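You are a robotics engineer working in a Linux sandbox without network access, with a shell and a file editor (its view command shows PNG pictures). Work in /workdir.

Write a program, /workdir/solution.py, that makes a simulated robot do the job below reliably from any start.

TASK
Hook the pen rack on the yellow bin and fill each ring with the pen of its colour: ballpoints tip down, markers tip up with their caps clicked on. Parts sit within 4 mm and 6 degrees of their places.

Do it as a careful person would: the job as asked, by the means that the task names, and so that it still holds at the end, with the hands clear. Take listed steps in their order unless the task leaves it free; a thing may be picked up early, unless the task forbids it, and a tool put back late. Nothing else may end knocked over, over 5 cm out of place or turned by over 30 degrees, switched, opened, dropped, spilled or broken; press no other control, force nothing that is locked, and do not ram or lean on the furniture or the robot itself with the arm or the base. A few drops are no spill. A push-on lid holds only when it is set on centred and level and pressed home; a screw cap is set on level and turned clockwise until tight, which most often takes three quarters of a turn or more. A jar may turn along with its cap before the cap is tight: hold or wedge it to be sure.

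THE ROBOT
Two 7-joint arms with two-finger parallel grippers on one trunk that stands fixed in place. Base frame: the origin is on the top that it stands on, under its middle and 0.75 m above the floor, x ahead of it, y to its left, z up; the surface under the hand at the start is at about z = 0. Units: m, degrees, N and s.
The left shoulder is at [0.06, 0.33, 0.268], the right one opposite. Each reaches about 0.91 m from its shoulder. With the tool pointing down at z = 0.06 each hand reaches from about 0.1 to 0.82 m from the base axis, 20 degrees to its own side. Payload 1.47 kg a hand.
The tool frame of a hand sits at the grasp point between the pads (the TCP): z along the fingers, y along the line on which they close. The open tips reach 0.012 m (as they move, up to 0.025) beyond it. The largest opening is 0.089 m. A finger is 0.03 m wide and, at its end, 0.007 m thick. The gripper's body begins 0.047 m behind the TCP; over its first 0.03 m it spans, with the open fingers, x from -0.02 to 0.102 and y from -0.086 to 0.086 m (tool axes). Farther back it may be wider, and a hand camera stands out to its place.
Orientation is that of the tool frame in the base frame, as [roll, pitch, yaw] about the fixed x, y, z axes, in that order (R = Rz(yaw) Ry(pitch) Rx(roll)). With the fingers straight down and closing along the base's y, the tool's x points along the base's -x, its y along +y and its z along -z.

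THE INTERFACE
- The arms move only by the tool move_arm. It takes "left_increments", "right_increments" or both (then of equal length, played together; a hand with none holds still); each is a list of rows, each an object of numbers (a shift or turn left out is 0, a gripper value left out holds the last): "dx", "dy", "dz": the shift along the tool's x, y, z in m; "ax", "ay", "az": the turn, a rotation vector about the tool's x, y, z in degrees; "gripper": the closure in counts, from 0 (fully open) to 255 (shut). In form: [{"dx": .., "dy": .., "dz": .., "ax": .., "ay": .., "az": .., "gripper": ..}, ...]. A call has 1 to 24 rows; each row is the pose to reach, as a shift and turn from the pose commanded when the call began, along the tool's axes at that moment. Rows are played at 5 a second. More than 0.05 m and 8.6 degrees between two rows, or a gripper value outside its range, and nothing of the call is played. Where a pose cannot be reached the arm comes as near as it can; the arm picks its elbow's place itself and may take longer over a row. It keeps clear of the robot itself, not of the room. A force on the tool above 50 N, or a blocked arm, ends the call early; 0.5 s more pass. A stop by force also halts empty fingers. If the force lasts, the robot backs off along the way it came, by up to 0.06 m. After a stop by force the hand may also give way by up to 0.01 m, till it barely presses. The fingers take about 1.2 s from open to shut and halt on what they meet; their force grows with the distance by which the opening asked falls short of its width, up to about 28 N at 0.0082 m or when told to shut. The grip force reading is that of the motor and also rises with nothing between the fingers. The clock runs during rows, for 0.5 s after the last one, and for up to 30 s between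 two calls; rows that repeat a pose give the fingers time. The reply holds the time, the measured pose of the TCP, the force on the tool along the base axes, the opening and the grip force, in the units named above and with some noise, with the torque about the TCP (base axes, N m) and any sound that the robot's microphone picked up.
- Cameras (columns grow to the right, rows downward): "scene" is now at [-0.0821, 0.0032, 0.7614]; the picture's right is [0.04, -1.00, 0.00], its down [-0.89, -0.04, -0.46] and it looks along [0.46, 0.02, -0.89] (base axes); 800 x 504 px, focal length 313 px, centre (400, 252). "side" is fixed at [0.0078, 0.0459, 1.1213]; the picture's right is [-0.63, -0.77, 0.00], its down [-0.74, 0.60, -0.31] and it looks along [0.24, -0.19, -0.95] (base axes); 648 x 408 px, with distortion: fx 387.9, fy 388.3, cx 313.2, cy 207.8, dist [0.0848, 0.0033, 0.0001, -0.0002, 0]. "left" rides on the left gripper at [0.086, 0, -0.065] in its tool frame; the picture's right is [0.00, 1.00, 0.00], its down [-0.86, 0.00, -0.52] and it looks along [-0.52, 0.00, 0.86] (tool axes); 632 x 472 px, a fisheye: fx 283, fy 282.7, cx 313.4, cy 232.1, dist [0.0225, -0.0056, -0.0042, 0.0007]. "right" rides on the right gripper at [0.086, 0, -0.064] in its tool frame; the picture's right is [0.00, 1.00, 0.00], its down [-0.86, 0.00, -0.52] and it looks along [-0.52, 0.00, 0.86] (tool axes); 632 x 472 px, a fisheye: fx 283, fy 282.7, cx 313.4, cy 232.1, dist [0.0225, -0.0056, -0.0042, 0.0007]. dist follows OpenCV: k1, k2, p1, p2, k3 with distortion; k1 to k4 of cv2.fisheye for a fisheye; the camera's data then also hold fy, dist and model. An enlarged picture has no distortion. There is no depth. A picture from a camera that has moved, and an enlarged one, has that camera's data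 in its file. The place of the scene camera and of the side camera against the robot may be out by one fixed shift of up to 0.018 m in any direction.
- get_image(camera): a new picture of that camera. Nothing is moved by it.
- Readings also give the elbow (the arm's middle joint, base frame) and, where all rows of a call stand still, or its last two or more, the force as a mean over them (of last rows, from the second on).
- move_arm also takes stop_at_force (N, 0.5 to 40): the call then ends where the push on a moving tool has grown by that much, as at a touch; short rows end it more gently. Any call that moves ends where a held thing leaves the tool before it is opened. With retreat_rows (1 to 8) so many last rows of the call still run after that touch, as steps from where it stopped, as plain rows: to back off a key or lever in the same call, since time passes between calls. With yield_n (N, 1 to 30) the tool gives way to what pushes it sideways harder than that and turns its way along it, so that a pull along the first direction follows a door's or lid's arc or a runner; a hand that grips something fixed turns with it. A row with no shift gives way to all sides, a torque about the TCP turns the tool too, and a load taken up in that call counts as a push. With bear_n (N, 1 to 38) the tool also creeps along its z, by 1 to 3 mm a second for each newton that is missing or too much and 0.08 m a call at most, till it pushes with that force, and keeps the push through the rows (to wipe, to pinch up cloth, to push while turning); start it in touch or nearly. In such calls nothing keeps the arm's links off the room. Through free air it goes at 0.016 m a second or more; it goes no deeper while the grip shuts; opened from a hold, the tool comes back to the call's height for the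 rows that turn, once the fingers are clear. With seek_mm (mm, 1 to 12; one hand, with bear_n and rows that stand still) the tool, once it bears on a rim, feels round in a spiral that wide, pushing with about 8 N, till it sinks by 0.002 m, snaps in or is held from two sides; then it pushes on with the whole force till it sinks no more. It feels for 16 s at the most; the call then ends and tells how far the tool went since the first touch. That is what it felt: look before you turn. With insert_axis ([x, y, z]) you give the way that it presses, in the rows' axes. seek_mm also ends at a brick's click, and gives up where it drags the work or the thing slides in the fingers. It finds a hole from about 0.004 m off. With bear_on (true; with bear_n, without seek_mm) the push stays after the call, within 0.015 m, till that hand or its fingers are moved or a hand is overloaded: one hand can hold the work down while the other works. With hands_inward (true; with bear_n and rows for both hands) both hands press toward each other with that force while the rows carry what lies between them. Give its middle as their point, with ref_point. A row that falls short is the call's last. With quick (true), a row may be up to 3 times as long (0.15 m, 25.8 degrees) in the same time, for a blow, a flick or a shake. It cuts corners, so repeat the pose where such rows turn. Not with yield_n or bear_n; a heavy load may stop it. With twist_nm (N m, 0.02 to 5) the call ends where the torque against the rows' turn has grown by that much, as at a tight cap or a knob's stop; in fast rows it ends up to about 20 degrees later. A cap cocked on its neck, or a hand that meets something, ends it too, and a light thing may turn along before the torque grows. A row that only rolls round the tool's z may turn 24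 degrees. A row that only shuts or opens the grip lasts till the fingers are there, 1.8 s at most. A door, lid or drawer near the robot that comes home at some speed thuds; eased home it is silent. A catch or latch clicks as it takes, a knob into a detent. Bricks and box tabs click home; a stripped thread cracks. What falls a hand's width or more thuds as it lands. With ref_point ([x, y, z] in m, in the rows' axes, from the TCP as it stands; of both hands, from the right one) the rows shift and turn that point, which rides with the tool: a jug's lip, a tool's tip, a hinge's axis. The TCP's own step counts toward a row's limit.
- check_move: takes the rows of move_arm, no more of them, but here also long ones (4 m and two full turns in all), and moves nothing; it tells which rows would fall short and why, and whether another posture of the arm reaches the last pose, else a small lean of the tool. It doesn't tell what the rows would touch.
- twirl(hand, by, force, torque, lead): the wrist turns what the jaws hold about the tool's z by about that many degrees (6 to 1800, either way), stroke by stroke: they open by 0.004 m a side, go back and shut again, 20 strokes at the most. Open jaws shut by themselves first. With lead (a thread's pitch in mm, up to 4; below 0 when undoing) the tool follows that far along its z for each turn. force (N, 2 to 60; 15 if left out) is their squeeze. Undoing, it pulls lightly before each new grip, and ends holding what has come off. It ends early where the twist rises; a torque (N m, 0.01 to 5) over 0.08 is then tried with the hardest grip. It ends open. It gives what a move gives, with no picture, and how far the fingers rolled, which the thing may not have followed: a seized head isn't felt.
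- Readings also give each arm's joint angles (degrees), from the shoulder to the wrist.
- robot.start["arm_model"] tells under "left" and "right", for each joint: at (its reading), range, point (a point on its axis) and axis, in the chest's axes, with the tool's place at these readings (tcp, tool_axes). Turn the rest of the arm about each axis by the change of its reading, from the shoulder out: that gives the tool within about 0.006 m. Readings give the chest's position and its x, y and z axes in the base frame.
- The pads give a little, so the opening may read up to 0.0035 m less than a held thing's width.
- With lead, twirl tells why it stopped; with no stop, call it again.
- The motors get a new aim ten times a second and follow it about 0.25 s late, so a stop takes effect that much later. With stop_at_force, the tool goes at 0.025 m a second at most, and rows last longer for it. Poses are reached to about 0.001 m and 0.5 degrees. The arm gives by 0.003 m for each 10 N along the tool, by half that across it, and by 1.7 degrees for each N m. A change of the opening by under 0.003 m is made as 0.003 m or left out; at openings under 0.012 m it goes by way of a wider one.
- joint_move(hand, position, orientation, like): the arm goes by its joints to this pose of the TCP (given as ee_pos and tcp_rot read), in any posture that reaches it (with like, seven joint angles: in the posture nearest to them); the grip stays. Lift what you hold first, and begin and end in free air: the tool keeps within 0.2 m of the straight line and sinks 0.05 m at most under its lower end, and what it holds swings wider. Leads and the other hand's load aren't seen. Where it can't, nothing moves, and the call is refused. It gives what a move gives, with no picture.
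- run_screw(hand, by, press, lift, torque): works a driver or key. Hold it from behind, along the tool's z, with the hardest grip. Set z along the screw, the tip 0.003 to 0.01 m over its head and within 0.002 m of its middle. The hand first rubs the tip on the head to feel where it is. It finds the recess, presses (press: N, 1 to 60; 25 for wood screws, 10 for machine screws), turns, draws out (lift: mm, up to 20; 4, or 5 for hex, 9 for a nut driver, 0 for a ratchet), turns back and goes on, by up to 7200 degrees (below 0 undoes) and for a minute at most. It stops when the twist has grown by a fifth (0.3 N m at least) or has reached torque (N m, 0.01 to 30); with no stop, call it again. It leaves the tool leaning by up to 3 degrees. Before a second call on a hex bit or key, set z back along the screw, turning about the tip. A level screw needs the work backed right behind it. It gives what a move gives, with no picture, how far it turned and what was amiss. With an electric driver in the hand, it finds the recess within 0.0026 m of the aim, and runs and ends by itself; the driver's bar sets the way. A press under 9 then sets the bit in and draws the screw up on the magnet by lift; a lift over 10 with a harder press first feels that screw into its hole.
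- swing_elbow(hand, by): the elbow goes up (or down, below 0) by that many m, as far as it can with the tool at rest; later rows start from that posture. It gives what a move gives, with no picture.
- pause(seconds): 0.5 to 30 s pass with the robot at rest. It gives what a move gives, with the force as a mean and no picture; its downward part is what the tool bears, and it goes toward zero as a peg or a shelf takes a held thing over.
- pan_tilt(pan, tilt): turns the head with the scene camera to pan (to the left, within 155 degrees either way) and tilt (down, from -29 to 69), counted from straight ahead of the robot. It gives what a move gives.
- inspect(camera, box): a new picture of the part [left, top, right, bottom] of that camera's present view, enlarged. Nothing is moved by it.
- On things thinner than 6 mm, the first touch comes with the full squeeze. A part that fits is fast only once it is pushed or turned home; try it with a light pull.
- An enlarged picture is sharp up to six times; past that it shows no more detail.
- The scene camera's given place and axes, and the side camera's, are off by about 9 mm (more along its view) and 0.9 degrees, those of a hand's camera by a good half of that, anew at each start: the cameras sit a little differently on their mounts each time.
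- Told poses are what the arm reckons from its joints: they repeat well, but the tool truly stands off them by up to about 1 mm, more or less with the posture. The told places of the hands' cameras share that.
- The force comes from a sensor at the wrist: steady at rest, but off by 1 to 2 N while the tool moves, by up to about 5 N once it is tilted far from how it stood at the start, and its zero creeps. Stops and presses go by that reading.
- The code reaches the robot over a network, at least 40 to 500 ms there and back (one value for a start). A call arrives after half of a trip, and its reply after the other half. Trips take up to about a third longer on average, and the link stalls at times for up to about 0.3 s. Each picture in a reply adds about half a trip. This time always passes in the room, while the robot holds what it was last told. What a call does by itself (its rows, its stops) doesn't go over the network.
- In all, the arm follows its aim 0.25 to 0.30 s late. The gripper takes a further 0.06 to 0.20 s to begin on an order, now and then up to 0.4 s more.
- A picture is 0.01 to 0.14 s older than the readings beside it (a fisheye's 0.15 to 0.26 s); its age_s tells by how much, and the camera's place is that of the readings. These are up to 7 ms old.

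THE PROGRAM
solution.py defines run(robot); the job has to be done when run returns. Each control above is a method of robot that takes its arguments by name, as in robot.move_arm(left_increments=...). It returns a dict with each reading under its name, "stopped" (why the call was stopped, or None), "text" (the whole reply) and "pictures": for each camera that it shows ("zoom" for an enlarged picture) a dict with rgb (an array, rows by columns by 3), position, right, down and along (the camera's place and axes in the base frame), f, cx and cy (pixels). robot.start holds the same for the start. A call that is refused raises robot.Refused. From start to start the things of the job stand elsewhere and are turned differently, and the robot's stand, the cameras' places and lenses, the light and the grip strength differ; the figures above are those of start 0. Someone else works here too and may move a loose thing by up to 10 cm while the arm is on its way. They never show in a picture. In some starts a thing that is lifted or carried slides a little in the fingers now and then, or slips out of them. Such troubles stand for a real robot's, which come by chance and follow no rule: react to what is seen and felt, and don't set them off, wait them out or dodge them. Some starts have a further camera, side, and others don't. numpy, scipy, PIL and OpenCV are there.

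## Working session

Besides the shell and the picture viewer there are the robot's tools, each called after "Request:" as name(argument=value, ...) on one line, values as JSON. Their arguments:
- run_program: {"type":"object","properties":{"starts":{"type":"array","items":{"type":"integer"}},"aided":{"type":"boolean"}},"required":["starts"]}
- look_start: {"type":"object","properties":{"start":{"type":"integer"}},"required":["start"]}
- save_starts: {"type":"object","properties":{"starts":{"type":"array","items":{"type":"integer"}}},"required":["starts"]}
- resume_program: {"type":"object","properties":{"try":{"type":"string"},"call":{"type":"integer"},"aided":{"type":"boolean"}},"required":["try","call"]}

Start 0 reads:
time: 0.0
left_ee_pos: [0.4628, -0.0029, 0.3574]
left_tcp_rot: [180.0, 0.0, 180.0]
left_contact_force: [0.0, 0.0, 0.0]
left_moment: [0.0, 0.0, 0.0]
left_gripper_width: 0.0888
left_grip_force: 0.2
left_joint angles: [31.4, 9.6, 9.3, 84.2, -1.5, 86.4, -139.4]
left_elbow: [0.141, 0.2711, 0.5479]
right_ee_pos: [0.3885, -0.4056, 0.3083]
right_tcp_rot: [-180.0, 0.0, 180.0]
right_contact_force: [0.0, 0.0, 0.0]
right_moment: [0.0, 0.0, 0.0]
right_gripper_width: 0.0888
right_grip_force: 0.0
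right_joint angles: [-46.3, -31.7, 25.8, 129.7, 13.5, 79.6, 153.7]
right_elbow: [-0.0019, -0.232, 0.542]
chest position: [0.0, -0.0001, 0.268]
chest axes: [[1.0, 0.0, 0.0], [0.0, 1.0, 0.0], [0.0, 0.0, 1.0]]
head pan, tilt: [2.3, 62.5]
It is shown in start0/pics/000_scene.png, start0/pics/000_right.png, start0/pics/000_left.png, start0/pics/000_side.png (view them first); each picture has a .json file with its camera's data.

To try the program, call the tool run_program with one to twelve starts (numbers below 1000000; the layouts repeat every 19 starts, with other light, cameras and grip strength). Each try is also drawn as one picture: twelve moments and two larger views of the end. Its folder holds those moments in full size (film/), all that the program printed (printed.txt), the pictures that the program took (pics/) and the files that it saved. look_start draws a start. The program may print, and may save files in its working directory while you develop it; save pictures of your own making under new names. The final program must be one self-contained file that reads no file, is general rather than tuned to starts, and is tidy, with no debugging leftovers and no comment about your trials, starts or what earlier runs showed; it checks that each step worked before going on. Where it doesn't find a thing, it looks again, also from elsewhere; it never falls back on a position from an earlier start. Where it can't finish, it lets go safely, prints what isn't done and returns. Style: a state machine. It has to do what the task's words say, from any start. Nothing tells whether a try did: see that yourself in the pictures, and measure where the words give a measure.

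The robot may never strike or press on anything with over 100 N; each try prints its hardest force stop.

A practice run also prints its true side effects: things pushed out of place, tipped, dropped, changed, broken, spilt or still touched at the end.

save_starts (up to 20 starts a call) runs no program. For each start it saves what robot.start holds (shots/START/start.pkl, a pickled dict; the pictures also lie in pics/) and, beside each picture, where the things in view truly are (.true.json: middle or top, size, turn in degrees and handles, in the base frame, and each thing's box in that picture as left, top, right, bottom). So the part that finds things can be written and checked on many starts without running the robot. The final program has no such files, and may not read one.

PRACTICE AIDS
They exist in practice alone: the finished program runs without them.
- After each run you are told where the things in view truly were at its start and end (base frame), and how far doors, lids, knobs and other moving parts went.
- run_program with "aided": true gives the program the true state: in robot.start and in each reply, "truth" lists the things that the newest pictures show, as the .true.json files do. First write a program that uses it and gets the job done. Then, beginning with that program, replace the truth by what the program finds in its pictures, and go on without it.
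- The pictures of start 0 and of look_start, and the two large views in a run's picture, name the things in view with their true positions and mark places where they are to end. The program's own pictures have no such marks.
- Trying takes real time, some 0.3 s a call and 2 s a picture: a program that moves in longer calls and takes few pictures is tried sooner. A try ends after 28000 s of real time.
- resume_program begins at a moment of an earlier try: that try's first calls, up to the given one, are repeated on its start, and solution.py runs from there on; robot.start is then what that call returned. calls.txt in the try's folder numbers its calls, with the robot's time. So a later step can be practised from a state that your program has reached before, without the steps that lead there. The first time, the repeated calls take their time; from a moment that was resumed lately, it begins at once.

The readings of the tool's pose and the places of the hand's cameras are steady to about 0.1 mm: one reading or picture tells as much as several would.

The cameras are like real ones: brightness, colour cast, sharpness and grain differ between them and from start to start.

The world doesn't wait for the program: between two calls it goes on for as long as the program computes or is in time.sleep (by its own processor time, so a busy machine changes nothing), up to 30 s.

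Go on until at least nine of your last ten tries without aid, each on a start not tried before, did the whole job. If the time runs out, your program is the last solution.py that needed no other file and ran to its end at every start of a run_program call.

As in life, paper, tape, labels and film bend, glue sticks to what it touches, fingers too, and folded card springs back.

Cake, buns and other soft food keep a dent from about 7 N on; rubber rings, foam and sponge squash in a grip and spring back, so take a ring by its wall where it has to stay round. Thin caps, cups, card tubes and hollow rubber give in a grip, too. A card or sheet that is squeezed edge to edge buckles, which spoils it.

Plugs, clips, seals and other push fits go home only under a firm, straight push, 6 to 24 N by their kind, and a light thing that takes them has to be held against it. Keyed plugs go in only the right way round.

```bash
cd /workdir; ls -laR . | head -60; nproc; free -g; python3 -c "import cv2, scipy, numpy; print(cv2.__version__, scipy.__version__, numpy.__version__)"; python3 --version
```

```text
.:
total 16
drwxr-xr-x  4 agent agent 4096 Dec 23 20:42 .
drwxr-xr-x 22 root  root  4096 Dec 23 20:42 ..
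drwxr-xr-x  2 agent agent 4096 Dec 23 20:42 pics
drwxr-xr-x  3 agent agent 4096 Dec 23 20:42 start0

./pics:
total 8
drwxr-xr-x 2 agent agent 4096 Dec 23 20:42 .
drwxr-xr-x 4 agent agent 4096 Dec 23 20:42 ..

./start0:
total 12
drwxr-xr-x 3 agent agent 4096 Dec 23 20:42 .
drwxr-xr-x 4 agent agent 4096 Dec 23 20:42 ..
drwxr-xr-x 2 agent agent 4096 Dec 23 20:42 pics

./start0/pics:
total 1704
drwxr-xr-x 2 agent agent   4096 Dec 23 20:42 .
drwxr-xr-x 3 agent agent   4096 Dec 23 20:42 ..
-rw-r--r-- 1 agent agent    275 Jan  1  1970 000_left.json
-rw-r--r-- 1 agent agent 383228 Jan  1  1970 000_left.png
-rw-r--r-- 1 agent agent    274 Jan  1  1970 000_right.json
-rw-r--r-- 1 agent agent 423458 Jan  1  1970 000_right.png
-rw-r--r-- 1 agent agent    198 Jan  1  1970 000_scene.json
-rw-r--r-- 1 agent agent 496834 Jan  1  1970 000_scene.png
-rw-r--r-- 1 agent agent    275 Jan  1  1970 000_side.json
-rw-r--r-- 1 agent agent 408738 Jan  1  1970 000_side.png
2
               total        used        free      shared  buff/cache   available
Mem:               3           0           3           0           0           3
Swap:              0           0           0
4.12.0 1.16.1 2.3.5
Python 3.13.15
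```

View /workdir/start0/pics/000_scene.png

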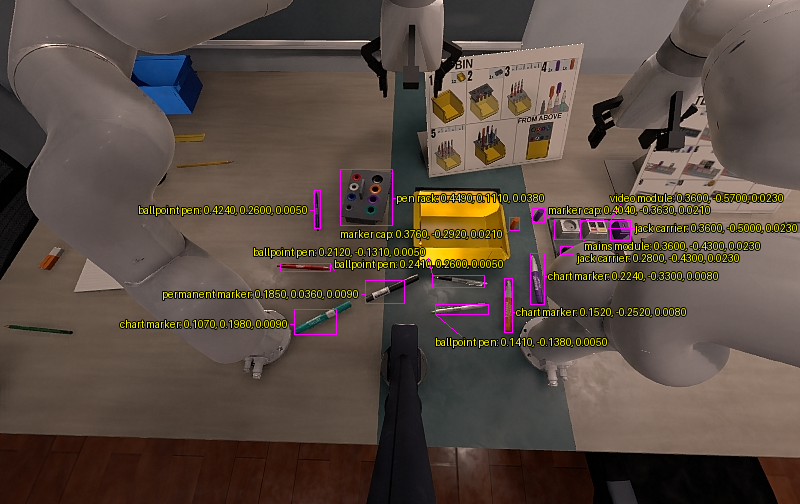

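View /workdir/start0/pics/000_right.png

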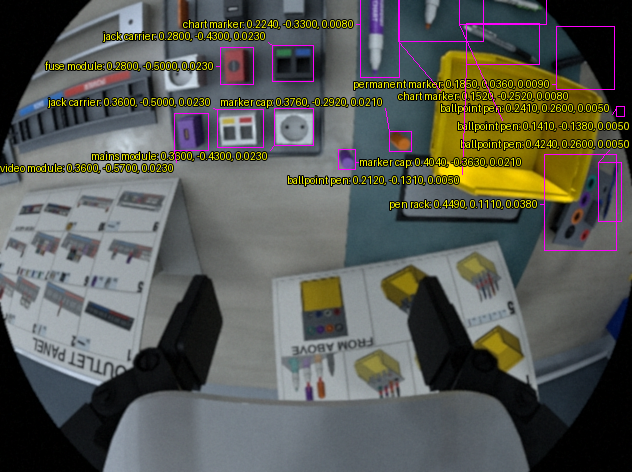

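View /workdir/start0/pics/000_left.png

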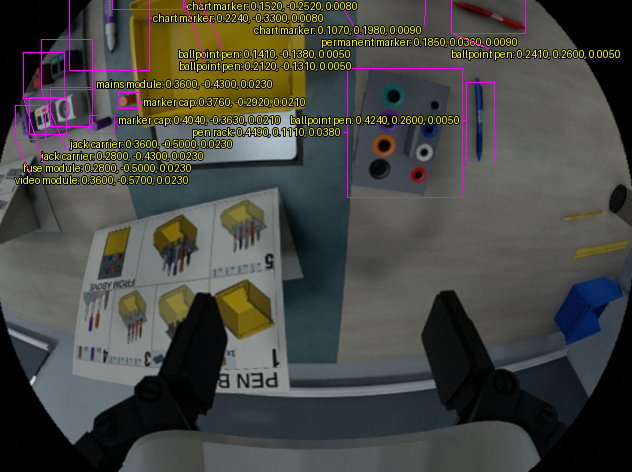

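View /workdir/start0/pics/000_side.png

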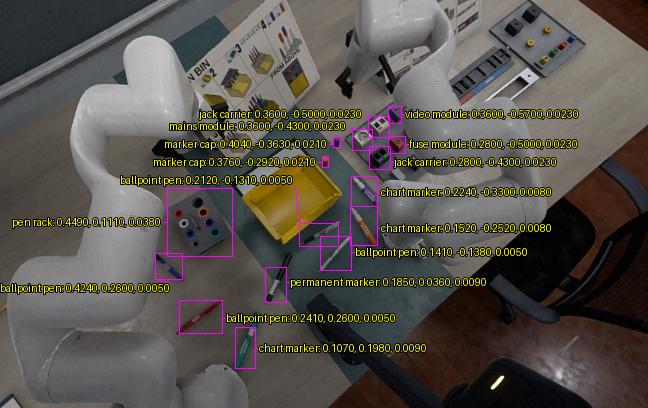

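Request:
save_starts(starts=[0,1,2,3,4,5,6,7,8,9,10,11,12,13,14,15,16,17,18])

```text
shots/0: start.pkl, pics/000_scene.true.json, pics/000_right.true.json, pics/000_left.true.json, pics/000_side.true.json
shots/1: start.pkl, pics/000_scene.true.json, pics/000_right.true.json, pics/000_left.true.json, pics/000_side.true.json
shots/2: start.pkl, pics/000_scene.true.json, pics/000_right.true.json, pics/000_left.true.json, pics/000_side.true.json
shots/3: start.pkl, pics/000_scene.true.json, pics/000_right.true.json, pics/000_left.true.json, pics/000_side.true.json
shots/4: start.pkl, pics/000_scene.true.json, pics/000_right.true.json, pics/000_left.true.json, pics/000_side.true.json
shots/5: start.pkl, pics/000_scene.true.json, pics/000_right.true.json, pics/000_left.true.json, pics/000_side.true.json
shots/6: start.pkl, pics/000_scene.true.json, pics/000_right.true.json, pics/000_left.true.json, pics/000_side.true.json
shots/7: start.pkl, pics/000_scene.true.json, pics/000_right.true.json, pics/000_left.true.json, pics/000_side.true.json
shots/8: start.pkl, pics/000_scene.true.json, pics/000_right.true.json, pics/000_left.true.json, pics/000_side.true.json
shots/9: start.pkl, pics/000_scene.true.json, pics/000_right.true.json, pics/000_left.true.json, pics/000_side.true.json
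shots/10: start.pkl, pics/000_scene.true.json, pics/000_right.true.json, pics/000_left.true.json, pics/000_side.true.json
shots/11: start.pkl, pics/000_scene.true.json, pics/000_right.true.json, pics/000_left.true.json, pics/000_side.true.json
shots/12: start.pkl, pics/000_scene.true.json, pics/000_right.true.json, pics/000_left.true.json, pics/000_side.true.json
shots/13: start.pkl, pics/000_scene.true.json, pics/000_right.true.json, pics/000_left.true.json, pics/000_side.true.json
shots/14: start.pkl, pics/000_scene.true.json, pics/000_right.true.json, pics/000_left.true.json, pics/000_side.true.json
shots/15: start.pkl, pics/000_scene.true.json, pics/000_right.true.json, pics/000_left.true.json, pics/000_side.true.json
shots/16: start.pkl, pics/000_scene.true.json, pics/000_right.true.json, pics/000_left.true.json, pics/000_side.true.json
shots/17: start.pkl, pics/000_scene.true.json, pics/000_right.true.json, pics/000_left.true.json, pics/000_side.true.json
shots/18: start.pkl, pics/000_scene.true.json, pics/000_right.true.json, pics/000_left.true.json, pics/000_side.true.json
```

```bash
cd /workdir; cat start0/pics/*.json
```

```text
{"position": [0.3768, -0.0037, 0.4225], "right": [0.0017, 1.0, -0.0003], "down": [0.8552, -0.0013, 0.5183], "along": [0.5183, -0.0011, -0.8552], "f": 283.0, "cx": 313.4, "cy": 232.1, "fy": 282.7, "dist": [0.0225, -0.0056, -0.0042, 0.0007], "model": "fisheye", "age_s": 0.227}{"position": [0.3025, -0.4058, 0.3721], "right": [0.0017, 1.0, -0.0001], "down": [0.8547, -0.0013, 0.5192], "along": [0.5192, -0.001, -0.8547], "f": 283.0, "cx": 313.4, "cy": 232.1, "fy": 282.7, "dist": [0.0225, -0.0056, -0.0042, 0.0007], "model": "fisheye", "age_s": 0.223}{"position": [-0.0821, 0.0032, 0.7614], "right": [0.0406, -0.9992, 0.0], "down": [-0.8862, -0.036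, -0.4619], "along": [0.4615, 0.0187, -0.8869], "f": 313.1, "cx": 400.0, "cy": 252.0, "age_s": 0.041}{"position": [0.0078, 0.0459, 1.1213], "right": [-0.6329, -0.7742, 0.0], "down": [-0.7371, 0.6025, -0.3061], "along": [0.237, -0.1937, -0.952], "f": 387.9, "cx": 313.2, "cy": 207.8, "fy": 388.3, "dist": [0.0848, 0.0033, 0.0001, -0.0002, 0], "model": "radial", "age_s": 0.038}
```

```bash
cd /workdir; ls shots/0 shots/0/pics; cat shots/0/pics/000_scene.true.json; echo; python3 -c "
import pickle
s=pickle.load(open('shots/0/start.pkl','rb'))
for k,v in s.items():
    if k=='pictures':
        for c,p in v.items(): print(c,{a:(b if a!='rgb' else b.shape) for a,b in p.items()})
    else: print(k,':',v)
"
```

```text
shots/0:
pics
start.pkl

shots/0/pics:
000_left.json
000_left.png
000_left.true.json
000_right.json
000_right.png
000_right.true.json
000_scene.json
000_scene.png
000_scene.true.json
000_side.json
000_side.png
000_side.true.json
{"time_s": 0.0, "things": [{"name": "pen rack", "centre": [0.449, 0.111, 0.038], "size": [0.117, 0.166, 0.076], "yaw": 84.0, "tilt": 0, "foot_top_z": [0.0, 0.076], "box": [340, 169, 392, 225]}, {"name": "permanent marker", "centre": [0.185, 0.036, 0.009], "size": [0.017, 0.017, 0.136], "yaw": 26.0, "tilt": 90, "foot_top_z": [0.0, 0.018], "box": [365, 280, 404, 303]}, {"name": "chart marker", "centre": [0.152, -0.252, 0.008], "size": [0.017, 0.017, 0.136], "yaw": 171.0, "tilt": 90, "foot_top_z": [0.0, 0.017], "box": [504, 278, 512, 332]}, {"name": "chart marker", "centre": [0.224, -0.33, 0.008], "size": [0.017, 0.017, 0.136], "yaw": -180.0, "tilt": 90, "foot_top_z": [0.0, 0.017], "box": [530, 253, 544, 304]}, {"name": "chart marker", "centre": [0.107, 0.198, 0.009], "size": [0.017, 0.017, 0.136], "yaw": -60.0, "tilt": 90, "foot_top_z": [0.0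, 0.018], "box": [294, 309, 336, 334]}, {"name": "ballpoint pen", "centre": [0.241, 0.26, 0.005], "size": [0.01, 0.013, 0.13], "yaw": 179.0, "tilt": 90, "foot_top_z": [0.0, 0.01], "box": [280, 263, 330, 271]}, {"name": "ballpoint pen", "centre": [0.141, -0.138, 0.005], "size": [0.01, 0.013, 0.13], "yaw": -170.0, "tilt": 90, "foot_top_z": [0.0, 0.01], "box": [435, 304, 488, 314]}, {"name": "ballpoint pen", "centre": [0.424, 0.26, 0.005], "size": [0.01, 0.013, 0.13], "yaw": -78.0, "tilt": 90, "foot_top_z": [0.0, 0.01], "box": [314, 190, 320, 228]}, {"name": "ballpoint pen", "centre": [0.212, -0.131, 0.005], "size": [0.01, 0.013, 0.13], "yaw": -7.0, "tilt": 90, "foot_top_z": [0.0, 0.01], "box": [432, 275, 484, 287]}, {"name": "marker cap", "centre": [0.376, -0.292, 0.021], "size": [0.018, 0.018, 0.042], "yaw": 84.0, "tilt": 0, "foot_top_z": [0.0, 0.042], "box": [509, 217, 519, 230]}, {"name": "marker cap", "centre": [0.404, -0.363, 0.021], "size": [0.018, 0.018, 0.042], "yaw": -79.0, "tilt": 0, "foot_top_z": [0.0, 0.042], "box": [532, 208, 544, 222]}, {"name": "mains module", "centre": [0.36, -0.43, 0.023], "size": [0.045, 0.042, 0.036], "yaw": -90.0, "tilt": 0, "foot_top_z": [0.005, 0.042], "box": [554, 219, 580, 239]}, {"name": "jack carrier", "centre": [0.36, -0.5, 0.023], "size": [0.045, 0.042, 0.036], "yaw": -90.0, "tilt": 0, "foot_top_z": [0.005, 0.042], "box": [580, 220, 607, 239]}, {"name": "jack carrier", "centre": [0.28, -0.43, 0.023], "size": [0.045, 0.042, 0.036], "yaw": -90.0, "tilt": 0, "foot_top_z": [0.005, 0.042], "box": [560, 246, 573, 254]}, {"name": "fuse module", "centre": [0.28, -0.5, 0.023], "size": [0.022, 0.042, 0.036], "yaw": -90.0, "tilt": 0, "foot_top_z": [0.005, 0.042]}, {"name": "video module", "centre": [0.36, -0.57, 0.023], "size": [0.022, 0.042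, 0.036], "yaw": -90.0, "tilt": 0, "foot_top_z": [0.005, 0.042], "box": [610, 220, 630, 240]}]}
stopped : None
text : time: 0.0
left_ee_pos: [0.4628, -0.0029, 0.3574]
left_tcp_rot: [180.0, 0.0, 180.0]
left_contact_force: [0.0, 0.0, 0.0]
left_moment: [0.0, 0.0, 0.0]
left_gripper_width: 0.0888
left_grip_force: 0.2
left_joint angles: [31.4, 9.6, 9.3, 84.2, -1.5, 86.4, -139.4]
left_elbow: [0.141, 0.2711, 0.5479]
right_ee_pos: [0.3885, -0.4056, 0.3083]
right_tcp_rot: [-180.0, 0.0, 180.0]
right_contact_force: [0.0, 0.0, 0.0]
right_moment: [0.0, 0.0, 0.0]
right_gripper_width: 0.0888
right_grip_force: 0.0
right_joint angles: [-46.3, -31.7, 25.8, 129.7, 13.5, 79.6, 153.7]
right_elbow: [-0.0019, -0.232, 0.542]
chest position: [0.0, -0.0001, 0.268]
chest axes: [[1.0, 0.0, 0.0], [0.0, 1.0, 0.0], [0.0, 0.0, 1.0]]
head pan, tilt: [2.3, 62.5]
time : 0.0
left_ee_pos : [0.4628, -0.0029, 0.3574]
left_tcp_rot : [180.0, 0.0, 180.0]
left_contact_force : [0.0, 0.0, 0.0]
left_moment : [0.0, 0.0, 0.0]
left_gripper_width : 0.0888
left_grip_force : 0.2
left_joint angles : [31.4, 9.6, 9.3, 84.2, -1.5, 86.4, -139.4]
left_elbow : [0.141, 0.2711, 0.5479]
right_ee_pos : [0.3885, -0.4056, 0.3083]
right_tcp_rot : [-180.0, 0.0, 180.0]
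right_contact_force : [0.0, 0.0, 0.0]
right_moment : [0.0, 0.0, 0.0]
right_gripper_width : 0.0888
right_grip_force : 0.0
right_joint angles : [-46.3, -31.7, 25.8, 129.7, 13.5, 79.6, 153.7]
right_elbow : [-0.0019, -0.232, 0.542]
chest position : [0.0, -0.0001, 0.268]
chest axes : [[1.0, 0.0, 0.0], [0.0, 1.0, 0.0], [0.0, 0.0, 1.0]]
head pan, tilt : [2.3, 62.5]
scene {'position': array([-0.0821,  0.0032,  0.7614]), 'right': array([ 0.0406, -0.9992,  0.    ]), 'down': array([-0.8862, -0.036 , -0.4619]), 'along': array([ 0.4615,  0.0187, -0.8869]), 'f': 313.1, 'cx': 400.0, 'cy': 252.0, 'age_s': 0.041, 'rgb': (504, 800, 3)}
right {'position': array([ 0.3025, -0.4058,  0.3721]), 'right': array([ 1.7e-03,  1.0e+00, -1.0e-04]), 'down': array([ 0.8547, -0.0013,  0.5192]), 'along': array([ 0.5192, -0.001 , -0.8547]), 'f': 283.0, 'cx': 313.4, 'cy': 232.1, 'fy': 282.7, 'dist': array([ 0.0225, -0.0056, -0.0042,  0.0007]), 'model': 'fisheye', 'age_s': 0.223, 'rgb': (472, 632, 3)}
left {'position': array([ 0.3768, -0.0037,  0.4225]), 'right': array([ 1.7e-03,  1.0e+00, -3.0e-04]), 'down': array([ 0.8552, -0.0013,  0.5183]), 'along': array([ 0.5183, -0.0011, -0.8552]), 'f': 283.0, 'cx': 313.4, 'cy': 232.1, 'fy': 282.7, 'dist': array([ 0.0225, -0.0056, -0.0042,  0.0007]), 'model': 'fisheye', 'age_s': 0.227, 'rgb': (472, 632, 3)}
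side {'position': array([0.0078, 0.0459, 1.1213]), 'right': array([-0.6329, -0.7742,  0.    ]), 'down': array([-0.7371,  0.6025, -0.3061]), 'along': array([ 0.237 , -0.1937, -0.952 ]), 'f': 387.9, 'cx': 313.2, 'cy': 207.8, 'fy': 388.3, 'dist': array([ 0.0848,  0.0033,  0.0001, -0.0002,  0.    ]), 'model': 'radial', 'age_s': 0.038, 'rgb': (408, 648, 3)}
arm_model : {'left': {'at': [31.35, 9.56, 9.32, 84.16, -1.52, 86.42, -139.41], 'range': [[-175.0, 175.0], [-116.0, 118.0], [-175.0, 175.0], [-3.0, 181.0], [-175.0, 175.0], [-95.0, 178.0], [-175.0, 175.0]], 'point': [[0.06, 0.33, 0.0], [0.06, 0.33, 0.0], [0.1015, 0.3047, 0.289], [0.1407, 0.2709, 0.2804], [0.4052, 0.0466, 0.3363], [0.4052, 0.0466, 0.3363], [0.4628, -0.0029, 0.2393]], 'axis': [[0.0, 0.0, -1.0], [0.5203, 0.854, 0.0], [-0.1418, 0.0864, -0.9861], [0.6498, 0.7596, -0.0269], [-0.7573, 0.6501, 0.0626], [0.6513, 0.7588, -0.0004], [0.0004, 0.0002, 1.0]], 'slides': [False, False, False, False, False, False, False], 'tcp': [0.4627, -0.0029, 0.0895], 'tool_axes': [[-1.0, 0.0008, 0.0004], [0.0008, 1.0, -0.0002], [-0.0004, -0.0002, -1.0]]}, 'right': {'at': [-46.3, -31.66, 25.83, 129.67, 13.46, 79.61, 153.67], 'range': [[-175.0, 175.0], [-116.0, 118.0], [-175.0, 175.0], [-3.0, 181.0], [-175.0, 175.0], [-95.0, 178.0], [-175.0, 175.0]], 'point': [[0.06, -0.33, 0.0], [0.06, -0.33, 0.0], [-0.0463, -0.2188, 0.2494], [-0.0019, -0.2321, 0.2742], [0.3201, -0.3716, 0.2868], [0.3201, -0.3716, 0.2868], [0.3882, -0.4054, 0.1899]], 'axis': [[0.0, 0.0, 1.0], [0.723, 0.6909, 0.0], [-0.3627, 0.3795, 0.8511], [0.3946, 0.89, -0.2287], [0.8814, -0.4369, -0.1796], [0.4442, 0.8959, 0.0003], [0.0007, 0.0, -1.0]], 'slides': [False, False, False, False, False, False, False], 'tcp': [0.3883, -0.4054, 0.0401], 'tool_axes': [[-1.0, 0.0007, -0.0007],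 [0.0007, 1.0, 0.0], [0.0007, 0.0, -1.0]]}}
```

```bash
cd /workdir; mkdir -p dev; cat > dev/mont.py <<'E'
import sys, cv2, numpy as np
def mont(files, out, cols=2, scale=1.0, labels=None):
    ims=[cv2.imread(f) if isinstance(f,str) else f for f in files]
    ims=[cv2.resize(i,None,fx=scale,fy=scale,interpolation=cv2.INTER_AREA if scale<1 else cv2.INTER_CUBIC) for i in ims]
    h=max(i.shape[0] for i in ims); w=max(i.shape[1] for i in ims)
    rows=(len(ims)+cols-1)//cols
    M=np.zeros((rows*h,cols*w,3),np.uint8)
    for k,i in enumerate(ims):
        r,c=divmod(k,cols)
        M[r*h:r*h+i.shape[0],c*w:c*w+i.shape[1]]=i
        lab=labels[k] if labels else (files[k].split('/')[-1] if isinstance(files[k],str) else '')
        cv2.putText(M,str(lab),(c*w+4,r*h+16),cv2.FONT_HERSHEY_SIMPLEX,0.5,(0,255,255),1)
    cv2.imwrite(out,M)
if __name__=='__main__':
    mont(sys.argv[4:],sys.argv[1],int(sys.argv[2]),float(sys.argv[3]))
E
python3 - <<'E'
import sys; sys.path.insert(0,'dev')
from mont import mont
mont([f'shots/{i}/pics/000_scene.png' for i in range(1,7)],'dev/m1.png',2,1,labels=list(range(1,7)))
mont([f'shots/{i}/pics/000_scene.png' for i in range(7,13)],'dev/m2.png',2,1,labels=list(range(7,13)))
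mont([f'shots/{i}/pics/000_scene.png' for i in range(13,19)],'dev/m3.png',2,1,labels=list(range(13,19)))
import json,glob,pickle
for i in range(19):
    s=pickle.load(open(f'shots/{i}/start.pkl','rb'))
    print('==',i,s['left_ee_pos'],s['right_ee_pos'],s['left_tcp_rot'],s['right_tcp_rot'],s['head pan, tilt'],s['chest position'])
    seen={}
    for f in glob.glob(f'shots/{i}/pics/*.true.json'):
        for t in json.load(open(f))['things']:
            seen[(t['name'],tuple(t['centre']))]=t
    print('  '+'; '.join(f"{k[0].replace('ballpoint pen','bp').replace(' marker','')} {k[1][0]},{k[1][1]} y{t['yaw']:.0f}" for k,t in sorted(seen.items()) if any(w in k[0] for w in('pen','marker','bin'))))
    print('  other:',set(k[0] for k in seen if not any(w in k[0] for w in('pen','marker'))))
E
```

```text
== 0 [0.4628, -0.0029, 0.3574] [0.3885, -0.4056, 0.3083] [180.0, 0.0, 180.0] [-180.0, 0.0, 180.0] [2.3, 62.5] [0.0, -0.0001, 0.268]
  bp 0.141,-0.138 y-170; bp 0.212,-0.131 y-7; bp 0.241,0.26 y179; bp 0.424,0.26 y-78; chart 0.107,0.198 y-60; chart 0.152,-0.252 y171; chart 0.224,-0.33 y-180; marker cap 0.376,-0.292 y84; marker cap 0.404,-0.363 y-79; pen rack 0.449,0.111 y84; permanent 0.185,0.036 y26
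  other: {'fuse module', 'mains module', 'jack carrier', 'video module'}
== 1 [0.3773, 0.106, 0.3127] [0.3385, -0.1972, 0.3429] [-179.9, 0.1, -179.8] [180.0, 0.0, -180.0] [7.1, 61.6] [-0.0001, 0.0001, 0.2681]Traceback (most recent call last):
  File "<stdin>", line 14, in <module>
  File "<stdin>", line 14, in <genexpr>
KeyError: 'yaw'
```

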